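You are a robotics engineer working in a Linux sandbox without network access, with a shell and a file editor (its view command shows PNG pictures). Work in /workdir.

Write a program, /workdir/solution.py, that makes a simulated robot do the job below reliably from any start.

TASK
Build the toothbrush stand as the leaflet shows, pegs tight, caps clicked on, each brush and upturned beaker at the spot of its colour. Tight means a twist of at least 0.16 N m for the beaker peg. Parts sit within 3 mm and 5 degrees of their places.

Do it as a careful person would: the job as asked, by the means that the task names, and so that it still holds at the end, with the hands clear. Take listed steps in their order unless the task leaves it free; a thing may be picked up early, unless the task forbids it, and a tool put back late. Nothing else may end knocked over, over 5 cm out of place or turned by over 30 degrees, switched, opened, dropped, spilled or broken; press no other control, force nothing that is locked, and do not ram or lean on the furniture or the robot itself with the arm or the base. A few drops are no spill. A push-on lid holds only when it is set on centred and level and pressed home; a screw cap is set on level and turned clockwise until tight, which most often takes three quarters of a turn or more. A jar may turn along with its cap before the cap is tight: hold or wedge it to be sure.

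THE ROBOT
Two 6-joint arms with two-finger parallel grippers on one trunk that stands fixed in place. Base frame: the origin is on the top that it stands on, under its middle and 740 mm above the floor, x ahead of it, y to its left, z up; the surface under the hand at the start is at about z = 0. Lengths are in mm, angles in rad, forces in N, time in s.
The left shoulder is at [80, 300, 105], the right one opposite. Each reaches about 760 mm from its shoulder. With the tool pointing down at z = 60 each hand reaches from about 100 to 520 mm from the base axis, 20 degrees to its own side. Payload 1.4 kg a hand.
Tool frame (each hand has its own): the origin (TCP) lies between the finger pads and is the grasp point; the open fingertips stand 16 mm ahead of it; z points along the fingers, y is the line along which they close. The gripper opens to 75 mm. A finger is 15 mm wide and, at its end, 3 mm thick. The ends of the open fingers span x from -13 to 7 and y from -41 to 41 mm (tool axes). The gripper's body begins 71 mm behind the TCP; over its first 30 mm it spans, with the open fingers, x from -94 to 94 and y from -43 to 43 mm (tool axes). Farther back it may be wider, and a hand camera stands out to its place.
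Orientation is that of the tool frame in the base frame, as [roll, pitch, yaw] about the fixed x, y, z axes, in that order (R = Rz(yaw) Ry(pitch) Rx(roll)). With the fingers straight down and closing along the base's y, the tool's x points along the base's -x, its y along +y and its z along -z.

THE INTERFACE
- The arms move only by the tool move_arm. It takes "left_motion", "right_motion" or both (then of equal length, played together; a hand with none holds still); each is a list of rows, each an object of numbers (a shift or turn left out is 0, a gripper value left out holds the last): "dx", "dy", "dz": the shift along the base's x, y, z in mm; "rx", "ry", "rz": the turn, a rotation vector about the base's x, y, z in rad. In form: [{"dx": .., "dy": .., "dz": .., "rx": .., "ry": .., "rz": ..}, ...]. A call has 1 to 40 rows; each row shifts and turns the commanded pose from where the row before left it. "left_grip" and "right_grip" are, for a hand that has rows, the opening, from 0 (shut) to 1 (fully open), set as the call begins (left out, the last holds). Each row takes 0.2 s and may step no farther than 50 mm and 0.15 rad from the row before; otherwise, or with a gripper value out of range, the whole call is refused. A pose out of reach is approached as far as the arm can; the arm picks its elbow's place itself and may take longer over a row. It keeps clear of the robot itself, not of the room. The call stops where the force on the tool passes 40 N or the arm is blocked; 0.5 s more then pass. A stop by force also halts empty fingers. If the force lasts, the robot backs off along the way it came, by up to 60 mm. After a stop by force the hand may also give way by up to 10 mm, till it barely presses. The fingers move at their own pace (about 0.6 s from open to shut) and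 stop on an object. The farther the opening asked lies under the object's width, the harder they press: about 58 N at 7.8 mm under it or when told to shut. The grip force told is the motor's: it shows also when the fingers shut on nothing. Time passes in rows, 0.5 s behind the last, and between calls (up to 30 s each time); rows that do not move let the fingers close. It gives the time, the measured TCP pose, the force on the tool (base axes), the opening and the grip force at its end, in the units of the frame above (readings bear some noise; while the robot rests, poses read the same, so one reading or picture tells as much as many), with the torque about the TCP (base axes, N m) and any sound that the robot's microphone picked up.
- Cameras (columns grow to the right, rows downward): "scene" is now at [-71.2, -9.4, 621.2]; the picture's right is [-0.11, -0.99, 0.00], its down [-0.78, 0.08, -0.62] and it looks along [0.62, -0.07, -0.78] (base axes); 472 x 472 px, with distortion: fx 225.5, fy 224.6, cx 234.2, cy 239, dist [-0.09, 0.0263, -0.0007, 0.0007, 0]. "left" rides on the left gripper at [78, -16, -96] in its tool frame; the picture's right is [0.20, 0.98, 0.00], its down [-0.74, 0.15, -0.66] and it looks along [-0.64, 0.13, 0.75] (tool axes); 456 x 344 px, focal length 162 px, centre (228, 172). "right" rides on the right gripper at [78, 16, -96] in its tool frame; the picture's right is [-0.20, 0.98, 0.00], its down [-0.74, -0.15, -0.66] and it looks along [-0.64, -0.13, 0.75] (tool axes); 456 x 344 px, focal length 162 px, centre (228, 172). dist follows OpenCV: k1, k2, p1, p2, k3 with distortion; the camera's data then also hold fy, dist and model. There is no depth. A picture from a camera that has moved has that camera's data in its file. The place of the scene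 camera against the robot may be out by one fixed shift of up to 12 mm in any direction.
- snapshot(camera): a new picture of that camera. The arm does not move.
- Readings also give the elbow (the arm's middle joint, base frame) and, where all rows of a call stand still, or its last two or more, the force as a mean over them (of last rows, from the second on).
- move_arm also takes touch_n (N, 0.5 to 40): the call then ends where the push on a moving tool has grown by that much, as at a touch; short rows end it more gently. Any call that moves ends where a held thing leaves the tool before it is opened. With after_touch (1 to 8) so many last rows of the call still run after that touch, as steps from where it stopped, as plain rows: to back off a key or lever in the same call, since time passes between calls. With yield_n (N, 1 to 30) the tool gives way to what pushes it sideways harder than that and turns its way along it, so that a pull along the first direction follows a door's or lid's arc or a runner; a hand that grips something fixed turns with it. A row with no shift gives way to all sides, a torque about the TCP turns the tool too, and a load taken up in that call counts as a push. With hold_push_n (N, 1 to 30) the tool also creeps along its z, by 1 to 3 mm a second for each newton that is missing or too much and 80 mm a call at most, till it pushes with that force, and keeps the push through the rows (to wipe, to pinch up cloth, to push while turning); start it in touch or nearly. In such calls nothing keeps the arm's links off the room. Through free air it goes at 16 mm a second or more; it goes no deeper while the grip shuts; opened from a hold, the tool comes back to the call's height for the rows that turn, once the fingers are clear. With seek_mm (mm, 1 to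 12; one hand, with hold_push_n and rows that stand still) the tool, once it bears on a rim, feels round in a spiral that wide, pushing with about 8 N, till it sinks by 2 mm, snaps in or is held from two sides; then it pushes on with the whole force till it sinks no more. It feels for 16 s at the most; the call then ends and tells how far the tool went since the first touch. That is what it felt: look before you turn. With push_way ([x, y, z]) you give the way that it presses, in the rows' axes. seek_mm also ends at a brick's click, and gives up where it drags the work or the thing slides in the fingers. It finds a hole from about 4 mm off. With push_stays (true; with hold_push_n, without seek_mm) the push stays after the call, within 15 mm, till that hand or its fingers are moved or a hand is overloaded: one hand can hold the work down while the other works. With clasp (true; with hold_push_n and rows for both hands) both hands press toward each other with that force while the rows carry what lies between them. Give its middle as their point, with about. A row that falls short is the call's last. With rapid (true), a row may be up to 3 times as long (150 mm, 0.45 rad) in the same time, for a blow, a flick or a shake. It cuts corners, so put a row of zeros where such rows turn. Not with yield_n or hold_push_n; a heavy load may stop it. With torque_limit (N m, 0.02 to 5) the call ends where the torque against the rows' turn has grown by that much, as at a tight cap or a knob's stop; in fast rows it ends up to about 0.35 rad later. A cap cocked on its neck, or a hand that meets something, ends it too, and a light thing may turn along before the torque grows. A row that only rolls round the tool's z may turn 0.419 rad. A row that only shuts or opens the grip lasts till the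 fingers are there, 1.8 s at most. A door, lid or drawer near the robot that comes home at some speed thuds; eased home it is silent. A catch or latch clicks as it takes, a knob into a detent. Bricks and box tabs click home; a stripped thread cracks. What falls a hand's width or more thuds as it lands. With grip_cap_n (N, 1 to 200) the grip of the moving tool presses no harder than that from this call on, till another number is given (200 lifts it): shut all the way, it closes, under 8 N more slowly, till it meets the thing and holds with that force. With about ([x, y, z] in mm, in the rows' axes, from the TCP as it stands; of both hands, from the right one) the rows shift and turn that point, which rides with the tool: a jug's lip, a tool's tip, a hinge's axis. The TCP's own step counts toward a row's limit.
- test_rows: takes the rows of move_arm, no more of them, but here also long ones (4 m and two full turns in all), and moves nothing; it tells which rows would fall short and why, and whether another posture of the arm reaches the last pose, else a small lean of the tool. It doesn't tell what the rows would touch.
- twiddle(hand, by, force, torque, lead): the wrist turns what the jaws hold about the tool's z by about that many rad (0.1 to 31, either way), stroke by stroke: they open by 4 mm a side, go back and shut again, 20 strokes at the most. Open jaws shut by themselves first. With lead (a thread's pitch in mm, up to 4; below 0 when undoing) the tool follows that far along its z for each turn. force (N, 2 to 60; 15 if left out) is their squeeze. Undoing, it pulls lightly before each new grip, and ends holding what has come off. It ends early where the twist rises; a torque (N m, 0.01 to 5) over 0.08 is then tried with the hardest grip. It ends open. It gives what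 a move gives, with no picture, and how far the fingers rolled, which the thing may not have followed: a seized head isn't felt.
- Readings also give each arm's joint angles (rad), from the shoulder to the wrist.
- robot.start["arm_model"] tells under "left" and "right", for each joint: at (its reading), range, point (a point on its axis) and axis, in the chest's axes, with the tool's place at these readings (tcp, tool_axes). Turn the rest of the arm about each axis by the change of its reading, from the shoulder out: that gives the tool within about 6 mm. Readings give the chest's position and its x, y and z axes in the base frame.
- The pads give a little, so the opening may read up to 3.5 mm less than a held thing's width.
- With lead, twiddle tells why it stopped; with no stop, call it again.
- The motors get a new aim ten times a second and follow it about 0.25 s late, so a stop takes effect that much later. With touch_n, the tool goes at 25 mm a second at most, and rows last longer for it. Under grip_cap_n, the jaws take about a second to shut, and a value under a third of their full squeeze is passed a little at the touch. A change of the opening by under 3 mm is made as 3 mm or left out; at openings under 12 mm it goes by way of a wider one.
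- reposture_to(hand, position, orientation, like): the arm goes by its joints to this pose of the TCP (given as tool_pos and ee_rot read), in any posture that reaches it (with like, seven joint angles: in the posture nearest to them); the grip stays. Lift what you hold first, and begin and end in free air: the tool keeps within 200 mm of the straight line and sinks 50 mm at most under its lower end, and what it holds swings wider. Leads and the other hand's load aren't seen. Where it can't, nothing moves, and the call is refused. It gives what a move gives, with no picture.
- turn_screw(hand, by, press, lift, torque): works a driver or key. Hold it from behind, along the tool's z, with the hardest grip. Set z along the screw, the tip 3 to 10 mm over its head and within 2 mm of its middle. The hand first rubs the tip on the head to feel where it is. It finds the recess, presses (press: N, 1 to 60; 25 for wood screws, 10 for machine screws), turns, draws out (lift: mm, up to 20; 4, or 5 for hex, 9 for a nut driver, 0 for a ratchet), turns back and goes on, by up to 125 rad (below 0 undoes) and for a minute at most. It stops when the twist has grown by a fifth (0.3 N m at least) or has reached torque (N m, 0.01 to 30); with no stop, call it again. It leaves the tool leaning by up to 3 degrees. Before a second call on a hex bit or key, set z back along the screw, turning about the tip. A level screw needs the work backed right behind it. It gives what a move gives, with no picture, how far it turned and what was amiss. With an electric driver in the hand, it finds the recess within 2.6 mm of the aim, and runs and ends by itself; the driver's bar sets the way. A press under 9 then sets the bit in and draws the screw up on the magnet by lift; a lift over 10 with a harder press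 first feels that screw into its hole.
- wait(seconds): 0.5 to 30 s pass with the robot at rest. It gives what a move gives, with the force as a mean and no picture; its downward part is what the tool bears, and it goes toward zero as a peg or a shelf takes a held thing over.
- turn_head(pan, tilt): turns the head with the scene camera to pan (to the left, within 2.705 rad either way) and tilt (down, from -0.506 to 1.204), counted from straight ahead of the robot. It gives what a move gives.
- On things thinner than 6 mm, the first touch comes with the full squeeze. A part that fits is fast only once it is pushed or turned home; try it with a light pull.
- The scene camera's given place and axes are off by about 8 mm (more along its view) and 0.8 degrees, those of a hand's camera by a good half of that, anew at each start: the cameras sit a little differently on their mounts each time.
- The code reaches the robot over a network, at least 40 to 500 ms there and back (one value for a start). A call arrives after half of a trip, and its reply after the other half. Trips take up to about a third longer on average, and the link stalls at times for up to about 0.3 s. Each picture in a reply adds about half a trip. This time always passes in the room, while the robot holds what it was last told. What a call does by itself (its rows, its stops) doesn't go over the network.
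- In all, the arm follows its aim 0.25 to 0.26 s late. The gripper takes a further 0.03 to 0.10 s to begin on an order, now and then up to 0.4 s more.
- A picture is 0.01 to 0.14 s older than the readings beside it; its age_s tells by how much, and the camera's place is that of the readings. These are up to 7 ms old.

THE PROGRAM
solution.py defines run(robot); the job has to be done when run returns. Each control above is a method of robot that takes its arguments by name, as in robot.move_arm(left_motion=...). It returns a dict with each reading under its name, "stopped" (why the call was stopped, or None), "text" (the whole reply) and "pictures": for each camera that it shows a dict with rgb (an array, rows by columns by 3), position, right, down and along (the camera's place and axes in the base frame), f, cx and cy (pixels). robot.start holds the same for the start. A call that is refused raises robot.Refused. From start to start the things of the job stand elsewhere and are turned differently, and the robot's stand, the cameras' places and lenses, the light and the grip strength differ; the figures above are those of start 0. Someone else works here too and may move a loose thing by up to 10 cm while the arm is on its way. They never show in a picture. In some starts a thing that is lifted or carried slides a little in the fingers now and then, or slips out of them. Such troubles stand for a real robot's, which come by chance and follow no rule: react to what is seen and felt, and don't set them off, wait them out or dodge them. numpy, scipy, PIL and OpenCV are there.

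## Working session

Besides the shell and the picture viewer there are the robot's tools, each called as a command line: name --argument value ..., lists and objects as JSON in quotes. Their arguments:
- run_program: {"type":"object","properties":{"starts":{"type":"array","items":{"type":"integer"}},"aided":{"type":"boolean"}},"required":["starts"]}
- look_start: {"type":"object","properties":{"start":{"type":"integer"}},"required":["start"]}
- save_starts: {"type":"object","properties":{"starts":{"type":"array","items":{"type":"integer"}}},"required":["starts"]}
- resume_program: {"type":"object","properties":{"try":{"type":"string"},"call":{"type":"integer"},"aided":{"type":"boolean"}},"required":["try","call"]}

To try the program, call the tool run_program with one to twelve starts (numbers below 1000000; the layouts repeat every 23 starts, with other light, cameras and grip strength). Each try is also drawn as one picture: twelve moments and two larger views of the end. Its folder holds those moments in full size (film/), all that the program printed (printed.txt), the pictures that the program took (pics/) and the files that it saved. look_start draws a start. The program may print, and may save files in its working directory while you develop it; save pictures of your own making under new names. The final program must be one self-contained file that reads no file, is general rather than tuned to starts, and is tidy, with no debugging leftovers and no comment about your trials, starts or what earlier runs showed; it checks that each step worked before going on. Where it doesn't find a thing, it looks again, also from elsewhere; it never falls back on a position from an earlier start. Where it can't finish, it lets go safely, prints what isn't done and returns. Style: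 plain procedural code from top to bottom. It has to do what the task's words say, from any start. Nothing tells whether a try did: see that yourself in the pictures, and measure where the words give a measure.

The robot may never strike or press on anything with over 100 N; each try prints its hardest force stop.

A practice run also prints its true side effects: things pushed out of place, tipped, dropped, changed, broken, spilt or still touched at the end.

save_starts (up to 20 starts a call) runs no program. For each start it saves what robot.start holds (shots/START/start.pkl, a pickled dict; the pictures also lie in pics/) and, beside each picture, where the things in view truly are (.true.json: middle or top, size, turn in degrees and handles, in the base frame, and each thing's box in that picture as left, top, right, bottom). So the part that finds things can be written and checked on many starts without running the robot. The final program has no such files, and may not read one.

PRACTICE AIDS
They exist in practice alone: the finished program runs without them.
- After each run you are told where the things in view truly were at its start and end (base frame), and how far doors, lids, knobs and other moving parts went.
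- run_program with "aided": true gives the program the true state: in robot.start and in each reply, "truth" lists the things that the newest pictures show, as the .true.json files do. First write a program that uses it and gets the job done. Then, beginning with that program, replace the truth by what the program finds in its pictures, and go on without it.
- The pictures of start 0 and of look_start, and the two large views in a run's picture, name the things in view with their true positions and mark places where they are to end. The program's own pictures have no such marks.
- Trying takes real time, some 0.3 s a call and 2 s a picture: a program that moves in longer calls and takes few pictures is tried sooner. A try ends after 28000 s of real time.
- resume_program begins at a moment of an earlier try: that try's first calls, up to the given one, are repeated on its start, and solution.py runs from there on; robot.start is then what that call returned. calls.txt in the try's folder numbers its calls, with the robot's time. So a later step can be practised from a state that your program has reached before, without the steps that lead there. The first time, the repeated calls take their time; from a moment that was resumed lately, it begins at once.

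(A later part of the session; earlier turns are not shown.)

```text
move peg white right tilt 52 cost 15.0 [450. 190.   0.] t=490
move peg white left tilt 0 cost 8.5 [243.  38.  21.] t=530
move peg white left tilt 60 cost 14.4 [ 420. -200.    0.] t=702
move peg white right tilt 0 cost 8.1 [ 244. -252.   20.] t=743
move beaker green right tilt -15 cost 7.4 [243.  38.  33.] t=931
placed beaker green [-0.6  0.5  0.4] 0.005 yaw -0.52 q 0.99 t=990
move beaker orange right tilt -22 cost 7.5 [ 244. -253.   32.] t=990
placed beaker orange [ 1.1 -0.   0.7] 0.006 yaw -2.62 q 0.94 t=1063
move brush dark right tilt 68 cost 10.4 [ 244. -161.   18.] t=1071
placed brush dark [-0.9  1.1 -0.3] 0.002 yaw 0.05 q 0.89 t=1143
move brush red right tilt 68 cost 10.0 [244. -53.  18.] t=1151
placed brush red [-2.1 -0.5 -0.2] 0.003 yaw -0.01 q 0.93 t=1212
move brush yellow right tilt 68 cost 9.0 [244. -89.  18.] t=1217
placed brush yellow [-2.1  2.1 -0.3] 0.032 yaw -0.01 q 0.90 t=1287
move brush pink right tilt 68 cost 10.8 [ 243. -125.   18.] t=1293
placed brush pink [-0.3 -0.9 -0.2] 0.005 yaw -0.05 q 0.91 t=1354
placed beaker green [-0.2  0.7  0.6] 0.001 yaw -0.54 q 0.95 t=1384
placed beaker orange [ 1.8 -0.4  0.8] 0.001 yaw -2.61 q 0.98 t=1384
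placed beaker orange [1.6 0.1 0.8] 0.003 yaw -2.60 q 1.00 t=1388
placed brush red [-1.8 -0.3 -1.2] 0.002 yaw -0.04 q 0.97 t=1388
placed brush yellow [-0.2 -0.1 -1.4] 0.003 yaw -0.09 q 0.94 t=1388
placed brush pink [-0.1 -1.2 -0.2] 0.000 yaw -0.08 q 0.90 t=1388
placed brush dark [-0.7  1.1 -1.5] 0.003 yaw -0.00 q 0.93 t=1388
The stand is built.
END t=1392 cpu=181

start 130: the program ran to its end; ended at 1361 s after 514 calls; force stops 0; side effects: none; picture: runs/036_start130/film.png
truly, at the start (base frame, mm): drip dish middle [440.0, 222.0, 10.0], turned 122.0 degrees; brush bridge middle [253.0, 20.0, 6.0], turned -6.0 degrees; bamboo post middle [510.0, 329.0, 65.0], turned -135.0 degrees; bamboo post middle [470.0, 289.0, 65.0], turned -135.0 degrees; green beaker middle [-153.0, 21.0, 43.0], turned -87.0 degrees; orange beaker middle [-54.0, 103.0, 43.0], turned 30.0 degrees; red toothbrush middle [78.0, -85.0, 97.0], turned -135.0 degrees; yellow toothbrush middle [21.0, -141.0, 97.0], turned -135.0 degrees; pink toothbrush middle [106.0, -57.0, 97.0], turned -135.0 degrees; black toothbrush middle [49.0, -113.0, 97.0], turned -135.0 degrees; post cap middle [269.0, 397.0, 9.0], turned -65.0 degrees; beaker peg middle [360.0, 496.0, 16.0], turned 87.0 degrees; post cap middle [294.0, 433.0, 9.0], turned 34.0 degrees; beaker peg middle [597.0, 338.0, 16.0], turned -47.0 degrees; stand foot middle [211.0, 199.0, 16.0], turned -135.0 degrees; shower gel bottle middle [151.0, -490.0, 88.0], turned -130.0 degrees
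truly, at the end (base frame, mm): drip dish middle [211.0, 200.0, 24.0], turned -135.0 degrees; brush bridge middle [211.0, 200.0, 106.0], turned 45.0 degrees; bamboo post middle [150.0, 139.0, 65.0], turned -135.0 degrees; bamboo post middle [272.0, 261.0, 65.0], turned -45.0 degrees; green beaker middle [314.0, 303.0, 76.0], turned -114.0 degrees; orange beaker middle [110.0, 97.0, 76.0], turned -138.0 degrees; red toothbrush middle [78.0, -85.0, 97.0], turned -135.0 degrees; yellow toothbrush middle [21.0, -141.0, 97.0], turned -135.0 degrees; pink toothbrush middle [106.0, -57.0, 97.0], turned -135.0 degrees; black toothbrush middle [49.0, -113.0, 97.0], turned -135.0 degrees; post cap middle [272.0, 261.0, 121.0], turned -87.0 degrees; post cap middle [150.0, 139.0, 121.0], turned -75.0 degrees; stand foot middle [211.0, 200.0, 16.0], turned -135.0 degrees
truly, parts that move: shower gel bottle flip lid turns from 0 (shut) to 150 (open) degrees: -0 at the start, -0 to -0 on the way, -0 at the end
move post wood left tilt 0 cost 5.8 [282. 256.   7.] t=172
placed post wood [ 0.1 -0.1 -0. ] 0.001 yaw 1.57 q 0.93 t=212
move post wood left tilt 15 cost 5.8 [159. 135.   7.] t=212
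placed post wood [ 0.1 -0.3 -0.1] 0.003 yaw -0.00 q 1.00 t=254
move bridge wood left tilt 0 cost 6.7 [220. 195. 101.] t=254
moved foot [220. 195.  11.] [222. 199.  10.]
placed bridge wood [-1.7 -1.7  0.1] 0.003 yaw -3.14 q 0.95 t=366
move cap dark left tilt 0 cost 7.4 [161. 137. 112.] t=366
clicked True -1.9
move cap dark left tilt 0 cost 7.4 [282. 256. 113.] t=418
clicked True -2.3
move peg white left tilt -45 cost 14.8 [210. 370.   0.] t=457
Setback: the peg is not where it was
move peg white left tilt -52 cost 14.8 [240. 430.   0.] t=489
Setback: the peg is not where it was
move peg white left tilt -68 cost 15.1 [180. 520.   0.] t=517
move peg white left tilt 0 cost 8.1 [324. 297.  20.] t=568
move peg white left tilt -45 cost 14.8 [210. 340.   0.] t=744
move peg white left tilt 0 cost 8.2 [117.  94.  20.] t=800
moved peg [209. 339.  47.] [209. 337.  47.]
Setback: the peg lies elsewhere than thought
move peg white left tilt 0 cost 8.4 [117.  94.  20.] t=810
move beaker green left tilt -30 cost 7.8 [324. 298.  32.] t=990
Setback: no clear way for the left arm
placed beaker green [0.9 0.3 0.5] 0.004 yaw 2.09 q 0.78 t=1108
move beaker orange right tilt -15 cost 8.2 [117.  94.  33.] t=1115
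placed beaker orange [ 1.5  0.2 -0.2] 0.002 yaw 1.84 q 0.84 t=1190
move brush dark right tilt 38 cost 30.1 [182. 158.  18.] t=1190
Setback: out of the right arm's reach
move brush dark right tilt 38 cost 32.3 [182. 158.  18.] t=1208
Setback: out of the right arm's reach
move brush dark right tilt 38 cost 33.1 [182. 158.  18.] t=1224
Setback: out of the right arm's reach
move brush dark right tilt 38 cost 35.2 [182. 158.  18.] t=1238
Setback: out of the right arm's reach
move brush dark right tilt 38 cost 36.1 [182. 158.  18.] t=1256
Setback: out of the right arm's reach
move brush dark right tilt 38 cost 38.2 [182. 158.  18.] t=1274
Setback: out of the right arm's reach
move brush dark right tilt 38 cost 39.2 [182. 158.  18.] t=1292
Setback: out of the right arm's reach
move brush dark right tilt 38 cost 41.2 [182. 158.  18.] t=1309
Setback: out of the right arm's reach
move brush dark right tilt 38 cost 42.2 [182. 158.  18.] t=1327
Setback: out of the right arm's reach
move brush dark right tilt 38 cost 44.1 [182. 158.  18.] t=1344
Setback: out of the right arm's reach
ABORT
END t=1361 cpu=365

start 131: the program ran to its end; ended at 1419 s after 665 calls; force stops 0; side effects: none; picture: runs/036_start131/film.png
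truly, at the start (base frame, mm): drip dish middle [125.0, -48.0, 10.0], turned -52.0 degrees; brush bridge middle [409.0, -111.0, 6.0], turned -66.0 degrees; bamboo post middle [378.0, 193.0, 65.0], turned -90.0 degrees; bamboo post middle [378.0, 137.0, 65.0], turned -90.0 degrees; green beaker middle [96.0, -540.0, 43.0], turned -87.0 degrees; orange beaker middle [221.0, -389.0, 43.0], turned -11.0 degrees; red toothbrush middle [365.0, -405.0, 97.0], turned -90.0 degrees; yellow toothbrush middle [365.0, -485.0, 97.0], turned -90.0 degrees; pink toothbrush middle [365.0, -365.0, 97.0], turned -90.0 degrees; black toothbrush middle [365.0, -445.0, 97.0], turned -90.0 degrees; post cap middle [436.0, 34.0, 9.0], turned -22.0 degrees; beaker peg middle [215.0, 277.0, 16.0], turned -52.0 degrees; post cap middle [141.0, 196.0, 9.0], turned -159.0 degrees; beaker peg middle [341.0, 366.0, 16.0], turned -83.0 degrees; mouthwash bottle middle [703.0, 420.0, 107.0], turned -95.0 degrees; leaflet middle [609.0, -62.0, 133.0], turned -91.0 degrees
truly, at the end (base frame, mm): drip dish middle [258.0, -110.0, 24.0], turned 90.0 degrees; brush bridge middle [258.0, -109.0, 106.0], turned -90.0 degrees; bamboo post middle [258.0, -196.0, 65.0], turned -90.0 degrees; bamboo post middle [258.0, -24.0, 65.0], turned -89.0 degrees; green beaker middle [258.0, 35.0, 76.0], turned 161.0 degrees; orange beaker middle [260.0, -255.0, 76.0], turned -44.0 degrees; red toothbrush middle [254.0, -55.0, 110.0], turned -89.0 degrees; yellow toothbrush middle [253.0, -93.0, 110.0], turned -86.0 degrees; pink toothbrush middle [255.0, -128.0, 110.0], turned -89.0 degrees; black toothbrush middle [253.0, -165.0, 110.0], turned -89.0 degrees; post cap middle [258.0, -196.0, 121.0], turned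 43.0 degrees; post cap middle [258.0, -24.0, 121.0], turned 37.0 degrees; stand foot middle [258.0, -110.0, 16.0], turned -90.0 degrees; lid middle [703.0, 420.0, 202.0], turned -95.0 degrees
truly, parts that move: shower gel bottle flip lid turns from 0 (shut) to 150 (open) degrees: -0 at the start, -0 to -0 on the way, -0 at the end
06644337
mirage holder [ 418. -152.   10.]
move dish white right tilt -15 cost 7.9 [ 256. -110.   14.] t=87
placed dish white [ 0.  -0.1  0. ] 0.002 yaw 3.14 q 0.96 t=131
move post wood left tilt 0 cost 5.6 [257. -24.   7.] t=131
placed post wood [-0.2  0.1 -0. ] 0.005 yaw -0.01 q 0.87 t=182
move post wood left tilt 30 cost 6.0 [ 256. -195.    7.] t=182
placed post wood [ 0.6 -0.4 -0.2] 0.008 yaw 0.00 q 0.93 t=296
move bridge wood right tilt 0 cost 6.7 [ 256. -110.  100.] t=296
moved foot [ 256. -110.   10.] [ 239. -136.   11.]
moved foot [ 239. -137.   11.] [ 236. -129.   11.]
Setback: out of the right arm's reach
moved foot [ 236. -129.   11.] [ 256. -110.   11.]
placed bridge wood [ 0.2 -0.  -0.6] 0.001 yaw -0.00 q 0.96 t=336
move cap dark left tilt -15 cost 7.5 [256. -24. 113.] t=336
clicked True -1.4
move cap dark right tilt -7 cost 7.6 [ 256. -196.  113.] t=386
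clicked True -2.5
move peg white left tilt -52 cost 16.7 [ 60. 100.   0.] t=434
move peg white right tilt 0 cost 8.4 [ 256. -255.   20.] t=492
move peg white left tilt 60 cost 14.8 [150. -20.   0.] t=687
move peg white left tilt 0 cost 8.5 [257.  36.  20.] t=739
move beaker green right tilt 7 cost 7.2 [257.  36.  32.] t=902
Setback: out of the right arm's reach
Setback: out of the right arm's reach
move beaker orange right tilt -22 cost 7.4 [ 256. -255.   32.] t=952
placed beaker orange [ 1.4 -0.3  0.7] 0.009 yaw -2.88 q 0.95 t=1021
move beaker green right tilt -15 cost 7.4 [257.  36.  32.] t=1028
placed beaker green [-0.4 -0.8  0.5] 0.007 yaw 1.58 q 0.97 t=1097
move brush red right tilt 68 cost 10.6 [257. -55.  17.] t=1102
placed brush red [-0.9  0.8 -0.2] 0.001 yaw -0.00 q 0.89 t=1167
move brush yellow right tilt 68 cost 9.3 [256. -91.  17.] t=1174
placed brush yellow [-1.2 -0.5 -0.2] 0.006 yaw 0.04 q 0.93 t=1241
move brush dark right tilt 30 cost 7.7 [ 256. -163.   17.] t=1247
placed brush dark [-2.  -0.1 -0. ] 0.005 yaw 0.01 q 0.89 t=1312
move brush pink right tilt 68 cost 10.8 [ 256. -127.   17.] t=1318
placed brush pink [-0.  -0.3 -0.2] 0.002 yaw 0.01 q 0.88 t=1382
placed beaker green [ 0.  -0.9  0.6] 0.004 yaw 1.58 q 0.90 t=1414
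placed beaker orange [ 1.4 -0.5  0.8] 0.006 yaw -2.89 q 0.97 t=1414
placed brush red [-0.7  0.7 -1.1] 0.007 yaw 0.00 q 0.79 t=1414
placed brush yellow [-1.3 -1.  -0.9] 0.002 yaw 0.04 q 0.82 t=1414
placed brush pink [-0.3 -0.7 -0.2] 0.002 yaw 0.02 q 0.77 t=1414
placed brush dark [-1.8 -0.8 -0.6] 0.002 yaw 0.04 q 0.94 t=1414
The stand is built.
END t=1419 cpu=185

start 132: the program ran to its end; ended at 1577 s after 720 calls; force stops 0; side effects: none; picture: runs/036_start132/film.png
truly, at the start (base frame, mm): drip dish middle [325.0, -211.0, 10.0], turned 82.0 degrees; brush bridge middle [467.0, -373.0, 6.0], turned -63.0 degrees; bamboo post middle [328.0, 193.0, 65.0], turned -90.0 degrees; bamboo post middle [328.0, 137.0, 65.0], turned -90.0 degrees; green beaker middle [331.0, -560.0, 43.0], turned -29.0 degrees; orange beaker middle [196.0, -399.0, 43.0], turned 96.0 degrees; red toothbrush middle [315.0, -405.0, 97.0], turned -90.0 degrees; yellow toothbrush middle [315.0, -485.0, 97.0], turned -90.0 degrees; pink toothbrush middle [315.0, -365.0, 97.0], turned -90.0 degrees; black toothbrush middle [315.0, -445.0, 97.0], turned -90.0 degrees; post cap middle [104.0, -6.0, 9.0], turned 160.0 degrees; beaker peg middle [230.0, 222.0, 16.0], turned -23.0 degrees; post cap middle [355.0, 19.0, 9.0], turned -4.0 degrees; beaker peg middle [422.0, 228.0, 16.0], turned -36.0 degrees; mouthwash bottle middle [653.0, 420.0, 107.0], turned -95.0 degrees; lid middle [653.0, 420.0, 202.0], turned -95.0 degrees
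truly, at the end (base frame, mm): drip dish middle [208.0, -109.0, 24.0], turned 90.0 degrees; brush bridge middle [208.0, -110.0, 106.0], turned 90.0 degrees; bamboo post middle [208.0, -196.0, 65.0], turned -90.0 degrees; bamboo post middle [208.0, -24.0, 65.0], turned -90.0 degrees; green beaker middle [207.0, 36.0, 76.0], turned -144.0 degrees; orange beaker middle [207.0, -255.0, 76.0], turned 144.0 degrees; red toothbrush middle [205.0, -56.0, 110.0], turned -90.0 degrees; yellow toothbrush middle [205.0, -91.0, 110.0], turned -91.0 degrees; pink toothbrush middle [205.0, -128.0, 110.0], turned -90.0 degrees; black toothbrush middle [203.0, -164.0, 110.0], turned -89.0 degrees; post cap middle [208.0, -196.0, 121.0], turned 30.0 degrees; post cap middle [208.0, -24.0, 121.0], turned -24.0 degrees; lid middle [653.0, 420.0, 202.0], turned -95.0 degrees; stand foot middle [208.0, -110.0, 16.0], turned -90.0 degrees
truly, parts that move: shower gel bottle flip lid turns from 0 (shut) to 150 (open) degrees: -0 at the start, -0 to -0 on the way, -0 at the end
back 520.5356513249582
mirage holder [ 470. -406.    9.]
move dish white right tilt -15 cost 7.1 [ 199. -109.   15.] t=199
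placed dish white [-0.4  0.5 -0.1] 0.004 yaw 0.00 q 0.97 t=244
move post wood left tilt 0 cost 5.6 [199. -23.   8.] t=244
placed post wood [-0.1  0.3  0.2] 0.005 yaw -0.01 q 0.96 t=286
move post wood left tilt 30 cost 6.0 [ 200. -195.    7.] t=286
placed post wood [ 0.  -0.   0.1] 0.002 yaw 0.00 q 0.98 t=338
move bridge wood right tilt 30 cost 7.4 [ 199. -109.  101.] t=338
placed bridge wood [-0.5 -0.2 -0.3] 0.003 yaw 3.14 q 0.93 t=381
move cap dark right tilt 0 cost 7.4 [199. -23. 113.] t=381
clicked True -3.0
move cap dark right tilt -15 cost 7.7 [ 200. -195.  113.] t=424
clicked True -1.5
move peg white left tilt -98 cost 21.1 [167. 114.  14.] t=470
move peg white left tilt 52 cost 14.6 [ 360. -170.    0.] t=520
move peg white right tilt 0 cost 8.1 [199.  37.  21.] t=560
move peg white left tilt -45 cost 15.1 [ 90. 100.   0.] t=738
move peg white right tilt 0 cost 8.5 [ 200. -254.   20.] t=790
move beaker green right tilt 15 cost 8.0 [199.  37.  33.] t=978
placed beaker green [-0.9  0.6  0.4] 0.002 yaw -1.32 q 1.00 t=1085
move beaker orange right tilt -7 cost 14.8 [ 360. -230.    0.] t=1091
move beaker orange left tilt 45 cost 9.1 [ 200. -254.   32.] t=1136
placed beaker orange [-0.1 -0.8  0.4] 0.005 yaw -1.31 q 0.97 t=1203
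move brush red right tilt 38 cost 19.4 [199. -54.  18.] t=1203
placed brush red [-0.4 -0.6 -0.1] 0.002 yaw 0.00 q 0.93 t=1285
move brush yellow right tilt 68 cost 9.7 [199. -90.  18.] t=1292
placed brush yellow [-1.9 -0.9 -0.2] 0.016 yaw -0.04 q 0.93 t=1364
move brush dark right tilt 30 cost 7.8 [ 199. -162.   18.] t=1370
placed brush dark [-1.3  0.1 -0.1] 0.002 yaw 0.00 q 0.95 t=1441
move brush pink right tilt 68 cost 13.3 [ 199. -126.   18.] t=1449
placed brush pink [-0.4 -0.2 -0.2] 0.001 yaw -0.02 q 0.90 t=1537
placed beaker green [-0.5  0.4  0.4] 0.005 yaw -1.30 q 0.96 t=1569
placed beaker orange [0.4 0.  0.7] 0.002 yaw -1.28 q 1.00 t=1569
placed brush red [ 0.2 -0.7 -1.4] 0.006 yaw -0.02 q 0.93 t=1569
placed brush yellow [-0.5  0.4 -1.5] 0.005 yaw -0.07 q 0.80 t=1569
placed brush pink [-0.8 -0.1 -0.3] 0.003 yaw 0.00 q 0.96 t=1569
placed brush dark [-1.1  0.2 -0.9] 0.003 yaw 0.04 q 0.95 t=1569
The stand is built.
END t=1577 cpu=223

start 133: the program ran to its end; ended at 1290 s after 571 calls; force stops 0; side effects: none; picture: runs/036_start133/film.png
truly, at the start (base frame, mm): drip dish middle [388.0, 57.0, 10.0], turned 135.0 degrees; brush bridge middle [422.0, -157.0, 6.0], turned -111.0 degrees; bamboo post middle [378.0, 243.0, 65.0], turned -90.0 degrees; bamboo post middle [378.0, 187.0, 65.0], turned -90.0 degrees; green beaker middle [222.0, -486.0, 43.0], turned 76.0 degrees; orange beaker middle [223.0, -314.0, 43.0], turned -94.0 degrees; red toothbrush middle [365.0, -355.0, 97.0], turned -90.0 degrees; yellow toothbrush middle [365.0, -435.0, 97.0], turned -90.0 degrees; pink toothbrush middle [365.0, -315.0, 97.0], turned -90.0 degrees; black toothbrush middle [365.0, -395.0, 97.0], turned -90.0 degrees; post cap middle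 [170.0, 216.0, 9.0], turned -23.0 degrees; beaker peg middle [168.0, 311.0, 16.0], turned 66.0 degrees; post cap middle [298.0, 158.0, 9.0], turned 76.0 degrees; beaker peg middle [409.0, 360.0, 16.0], turned -50.0 degrees; stand foot middle [258.0, -60.0, 16.0], turned -90.0 degrees; leaflet middle [622.0, 32.0, 133.0], turned -93.0 degrees
truly, at the end (base frame, mm): drip dish middle [258.0, -60.0, 24.0], turned 90.0 degrees; brush bridge middle [258.0, -60.0, 106.0], turned -90.0 degrees; bamboo post middle [258.0, -146.0, 65.0], turned 180.0 degrees; bamboo post middle [258.0, 26.0, 65.0], turned -90.0 degrees; green beaker middle [257.0, 85.0, 76.0], turned -149.0 degrees; orange beaker middle [257.0, -205.0, 76.0], turned 47.0 degrees; red toothbrush middle [253.0, -6.0, 110.0], turned -90.0 degrees; yellow toothbrush middle [254.0, -41.0, 110.0], turned -91.0 degrees; pink toothbrush middle [253.0, -77.0, 110.0], turned -91.0 degrees; black toothbrush middle [253.0, -114.0, 110.0], turned -91.0 degrees; post cap middle [258.0, 26.0, 121.0], turned -95.0 degrees; post cap middle [258.0, -146.0, 121.0], turned 61.0 degrees
truly, parts that move: shower gel bottle flip lid turns from 0 (shut) to 150 (open) degrees: -0 at the start, -0 to -0 on the way, -0 at the end
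back 531.5146990859838
moved peg [163. 318.  16.] [162. 315.  16.]
mirage holder [ 423. -113.   10.]
move dish white left tilt -7 cost 7.1 [253. -61.  14.] t=84
placed dish white [ 0.  -0.5  0.2] 0.003 yaw -3.14 q 0.91 t=127
move post wood left tilt 0 cost 5.7 [253.  25.   7.] t=127
placed post wood [0.  0.4 0.5] 0.002 yaw 0.01 q 1.00 t=167
move post wood left tilt 22 cost 5.9 [ 252. -147.    7.] t=167
placed post wood [ 0.1 -0.1  0. ] 0.004 yaw -1.57 q 1.00 t=210
move bridge wood right tilt 0 cost 6.7 [253. -61. 101.] t=210
moved foot [253. -61.  11.] [241. -67.  11.]
placed bridge wood [ 0.8  0.1 -0.3] 0.003 yaw -3.14 q 0.96 t=253
move cap dark left tilt 0 cost 7.5 [253.  25. 113.] t=253
clicked True -2.3
move cap dark right tilt 22 cost 8.0 [ 252. -147.  113.] t=302
clicked True -1.4
move peg white left tilt 60 cost 14.9 [ 150. -110.    0.] t=347
move peg white right tilt 0 cost 8.4 [ 252. -206.   21.] t=402
move peg white right tilt -52 cost 17.0 [360. -20.   0.] t=590
move peg white left tilt 0 cost 8.5 [253.  84.  20.] t=635
move beaker orange right tilt 7 cost 7.4 [ 252. -206.   33.] t=812
placed beaker orange [-0.7 -0.2  0.4] 0.003 yaw 0.53 q 1.00 t=890
move beaker green right tilt 22 cost 7.9 [254.  85.  33.] t=897
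placed beaker green [-0.8  0.3  0.4] 0.004 yaw 2.36 q 0.92 t=968
move brush red right tilt 68 cost 10.5 [253.  -7.  18.] t=972
placed brush red [-1.  -0.2 -0.2] 0.003 yaw -0.04 q 0.94 t=1040
move brush yellow right tilt 68 cost 9.4 [253. -43.  18.] t=1046
placed brush yellow [-0.5 -0.1 -0.2] 0.003 yaw -0.03 q 0.85 t=1117
move brush dark right tilt 30 cost 7.7 [ 252. -115.   18.] t=1124
placed brush dark [-1.2 -0.6 -0.1] 0.002 yaw -0.03 q 0.92 t=1189
move brush pink right tilt 68 cost 10.4 [253. -79.  18.] t=1197
placed brush pink [-1.8  1.1 -0.3] 0.004 yaw -0.05 q 0.83 t=1256
placed beaker green [-0.6  0.   0.6] 0.005 yaw 2.36 q 0.97 t=1285
placed beaker orange [-0.4 -0.1  0.6] 0.004 yaw 0.53 q 0.97 t=1285
placed brush red [-1.1  0.6 -1.3] 0.005 yaw -0.01 q 0.84 t=1285
placed brush yellow [-0.5  0.2 -1.2] 0.008 yaw -0.09 q 0.84 t=1285
placed brush pink [-1.5  0.9 -0.3] 0.002 yaw -0.06 q 0.85 t=1285
placed brush dark [-1.7  0.1 -0.7] 0.001 yaw -0.00 q 0.86 t=1285
The stand is built.
END t=1290 cpu=163
```

```bash
cd /workdir; ls; wc -l src/*.py; ls runs | tail -20
```

```text
dev
pics
runs
shots
solution.py
src
start0
v
   117 src/a_geometry.py
   129 src/b_parts.py
   122 src/c_arm.py
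   126 src/d_filter.py
   241 src/e_vision.py
   147 src/f_find.py
   113 src/g_plan.py
   190 src/h_move.py
   260 src/i_survey.py
   155 src/j_grasp.py
   516 src/k_steps.py
    32 src/y_setup.py
    13 src/z_run.py
  2161 total
034_start114
034_start115
034_start116
034_start117
034_start118
034_start119
034_start120
034_start121
036_start122
036_start123
036_start124
036_start125
036_start126
036_start127
036_start128
036_start129
036_start130
036_start131
036_start132
036_start133
```

```bash
cd /workdir; cat src/j_grasp.py
```

```text
# ---------------------------------------------------------------- choosing grasps

def grasps_of(kind):
    """All ways to hold a kind of thing, by hold and tilt, and by the turn about its z."""
    if kind.grasps is None:
        tilts = np.arange(-24, 24) * PI / 24
        x, z, width, reach, cost, tilt = np.array([hold + (tilt,) for hold in kind.holds for tilt in tilts]).T
        poses = turn(Z, np.arange(kind.turns) * 2 * PI / kind.turns) \
            @ (shift(x, 0, z) @ turn(Y, tilt) @ turn(X, PI) @ shift(z=-reach))[:, None]
        points = carry(inv(poses), kind.points)
        ahead, across, depth = np.moveaxis(points, -1, 0)
        cuts = np.array(FINGER_CUTS)[::-1]
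        between = (depth < 16) & (ahead < 10) & (ahead > np.interp(depth, cuts[:, 0], cuts[:, 2]) - 7)
        balls = np.array(HAND_BALLS + CAMERA_BALLS + [(x, -y, z, r) for x, y, z, r in CAMERA_BALLS])
        fits = ((np.abs(across) * between).max(2) < width[:, None] / 2 + 1.5) \
            & ((norm(points[..., None, :] - balls[:, :3], axis=-1) - balls[:, 3]).min((2, 3)) > 4)
        kind.grasps = Bag(poses=poses, tilt=tilt, width=width, back=np.maximum(28 - (depth * between).min(2), 40),
                          cost=np.where(fits, cost[:, None], np.inf))
    return kind.grasps


def crowding(arm, brush, tool):
    """The cost of coming near the other brushes with the open hand, as they lean over at the lightest touch."""
    balls = hand_balls(arm, brush.kind.holds[0][2] + 2 * SPARE)
    centres = carry(tool @ shift(z=[0, -12, -24, -36]), balls[:, :3]).reshape(-1, 3)
    rooms = [(distances(centres, other) - np.tile(balls[:, 3], 4)).min() for other in obstacles()
             if other.name == "brush" and other is not brush]
    return 0.5 * np.maximum(10 - np.array(rooms), 0).sum()


def assess(arm, thing, pose, joint):
    """The cost of each grasp for taking a thing from a pose or leaving it there."""
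    grasps = grasps_of(thing.kind)
    tools = pose @ grasps.poses
    tilt = grasps.tilt[:, None]
    allowed = (tools[..., 2, 2] < -0.2) & (tilt > joint.tilts[0] - 0.01) & (tilt < joint.tilts[1] + 0.01)
    costs = np.where(allowed, grasps.cost + joint.care * np.abs(tilt), np.inf)
    k = np.nonzero(costs < np.inf)
    stations = [shift(z=height) @ tools[k] for height in (0, 8, joint.lift / 2, joint.lift)] \
        + [tools[k] @ shift(z=-share * grasps.back[k]) for share in (0.5, 1)]
    joints = joints_for(arm, np.array(stations), -LEEWAY, np.array([0, 0.03, 0.07, 0.15, 0.15, 0.35])[:, None])
    reached = ~np.isnan(joints).any((0, 2))
    strain = 0.3 * joints[0, :, 4] ** 2 + 0.05 * joints[0, :, 5] ** 2 + 8 * np.maximum(0.75 - joints[..., 2].min(0), 0) \
        + 8 * np.maximum(np.abs(joints[..., 4:]).max(0) - HIGHEST[4:] + 0.2, 0).sum(1)
    costs[k] += np.where(reached, 0.5 * (1 + tools[k][:, 2, 2]) + strain, np.inf)
    for width in np.unique(grasps.width[k[0][reached]]):
        some = reached & (grasps.width[k[0]] == width)
        room = clearance(arm, joints[:, some].reshape(-1, 6), width + 2 * SPARE, ignoring=thing).reshape(6, -1)
        room[:2] = np.minimum(room[:2], clearance(arm, joints[:2, some].reshape(-1, 6), width, ignoring=thing).reshape(2, -1))
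        costs[k[0][some], k[1][some]] += np.where(room.min(0) > 0.5, (2 / (np.maximum(room, 0) + 1)).sum(0), np.inf)
    for hold, copy in np.argwhere(costs < np.inf) if thing.name == "brush" else []:
        costs[hold, copy] += crowding(arm, thing, tools[hold, copy])
    return costs


def site(thing, pose, joint, support, blocked=()):
    """A pose of a thing with the costs of both arms. Grasps that its symmetry makes alike count as their best one.

    On its stud, a peg costs the more the fewer of them there are, as the strokes get short.
    """
    costs = np.array([assess(arm, thing, pose, joint) for arm in world.arms])
    for side, hold, copy in blocked:
        costs[side, max(hold - 1, 0):hold + 2, np.arange(copy - 2, copy + 3) % thing.kind.turns] += 1
        costs[side, hold, copy] += 2
    if joint is JOINTS["peg"]:
        costs += 40 / np.maximum((costs < np.inf).sum(2, keepdims=True), 1)
    costs = costs.reshape(2, costs.shape[1], thing.kind.symmetry, -1)
    return Bag(pose=pose, joint=joint, support=support, costs=costs.min(2), copies=costs.argmin(2))


def occupant(name, pose):
    """The thing of a kind that is at a pose, or None."""
    return next((thing for thing in obstacles() if thing.name == name and norm(thing.pose[:3, 3] - pose[:3, 3]) < 17), None)


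def stopovers(thing, count):
    """Where a thing could be set down to be gripped anew: at random on bare table, or a brush in a free hole."""
    others = [other for other in obstacles() if other is not thing]
    if thing.name == "brush":
        _, holes, depth = FIXTURES["brush"]
        rack, foot = named("rack")[0], named("foot")[0]
        for pose, joint, support in [(rack.pose @ shift(x, 0, depth), JOINTS["rack"], rack) for x in holes] \
                + [(foot.pose @ shift(x, 0, BRUSH_Z), JOINTS["brush"], foot) for x in BRUSH_X]:
            if not occupant("brush", pose):
                yield from ((pose @ turn(Z, yaw), joint, support) for yaw in np.arange(8) * PI / 4)
        return
    points = table_points()
    points = points[np.min([distances(points + [0, 0, 5], other) for other in others], 0) > 50]
    nearness = np.exp(-(norm(points - named("foot")[0].pose[:3, 3], axis=1) / 220) ** 2)
    for point in RANDOM.choice(points, count, p=nearness / nearness.sum()):
        rest = thing.kind.rests[RANDOM.integers(len(thing.kind.rests))]
        pose = shift(*point) @ turn(Z, RANDOM.uniform(-PI, PI)) @ shift(*-carry(rest, thing.points).mean(0)[:2]) @ rest
        outline = carry(pose, thing.points)
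        if min(distances(outline, other).min() for other in others) > 25 and all(over_table(p, 60) for p in outline[::10]):
            yield pose, JOINTS["table"], None


def plan(thing, place, count):
    """The first move on the cheapest way to a place on the foot, with stopovers unless count is 0; or None."""
    foot = named("foot")[0]
    there = occupant(thing.name, foot.pose @ place)
    if there is not thing and (there or thing.engaged):
        return None
    sites = [site(thing, thing.pose, thing.joint, thing.support, thing.missed),
             site(thing, foot.pose @ place, JOINTS[thing.name], foot, thing.failed)]
    if not all((entry.costs < np.inf).any() for entry in sites):
        return None
    sites += [site(thing, *stop) for stop in thing.stops + (list(stopovers(thing, count)) if count and not thing.engaged else [])]
    table = np.array([entry.costs.ravel() for entry in sites])
    moves = np.array([(row + table).min(1) for row in table]) + 5
    totals, onward = dijkstra(np.where(moves < np.inf, moves, 0), indices=1, return_predecessors=True)
    if totals[0] == np.inf:
        return None
    start, end, later = sites[0], sites[onward[0]], onward[onward[0]]
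    k = np.unravel_index((start.costs + end.costs).argmin(), start.costs.shape)
    grasps, period = grasps_of(thing.kind), start.costs.shape[2]
    which, turns = (k[1], start.copies[k] * period + k[2]), end.copies[k] - start.copies[k]
    support, goal = end.support, end.pose @ turn(Z, turns * 2 * PI / thing.kind.symmetry)
    return Bag(thing=thing, arm=world.arms[k[0]], key=(k[0],) + which, end_key=k[:2] + (end.copies[k] * period + k[2],),
               grasp=grasps.poses[which], back=grasps.back[which],
               width=grasps.width[k[1]], opening=grasps.width[k[1]] + 2 * SPARE, tilt=grasps.tilt[k[1]],
               support=support, goal=inv(support.pose) @ goal if support else goal, joint=end.joint,
               place=place if end is sites[1] else None, cost=totals[0], retries=0,
               stops=[(sites[later].pose, sites[later].joint, sites[later].support)] if later > 1 else [])


def outlook(tasks):
    """For each of some brushes, what it costs to place them all if that one goes first.

    One that needs a stopover had better go early, while holes are still free.
    """
    totals = []
    for thing, place in tasks:
        move, pose = plan(thing, place, 0), thing.pose
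        thing.pose = named("foot")[0].pose @ place
        later = min(outlook([task for task in tasks if task[0] is not thing]), default=0)
        thing.pose = pose
        totals.append(later + (move.cost if move else 30 - len(tasks)))
    return totals


def choose(tasks):
    """The best next move for any of some things with their places."""
    if tasks[0][0].name == "brush":
        moves = (plan(*tasks[k], count) for k in np.argsort(outlook(tasks)) for count in (0, 1))
    else:
        moves = sorted(filter(None, [plan(*task, 0) for task in tasks]), key=lambda move: move.cost) \
            or (plan(*task, count) for count in (60, 150, 300) for task in tasks)
    for move in filter(None, moves):
        return move
    for thing, _ in tasks:
        thing.confirmed = thing.engaged
    raise Setback("no way to take the %s to its place" % tasks[0][0].name)
```

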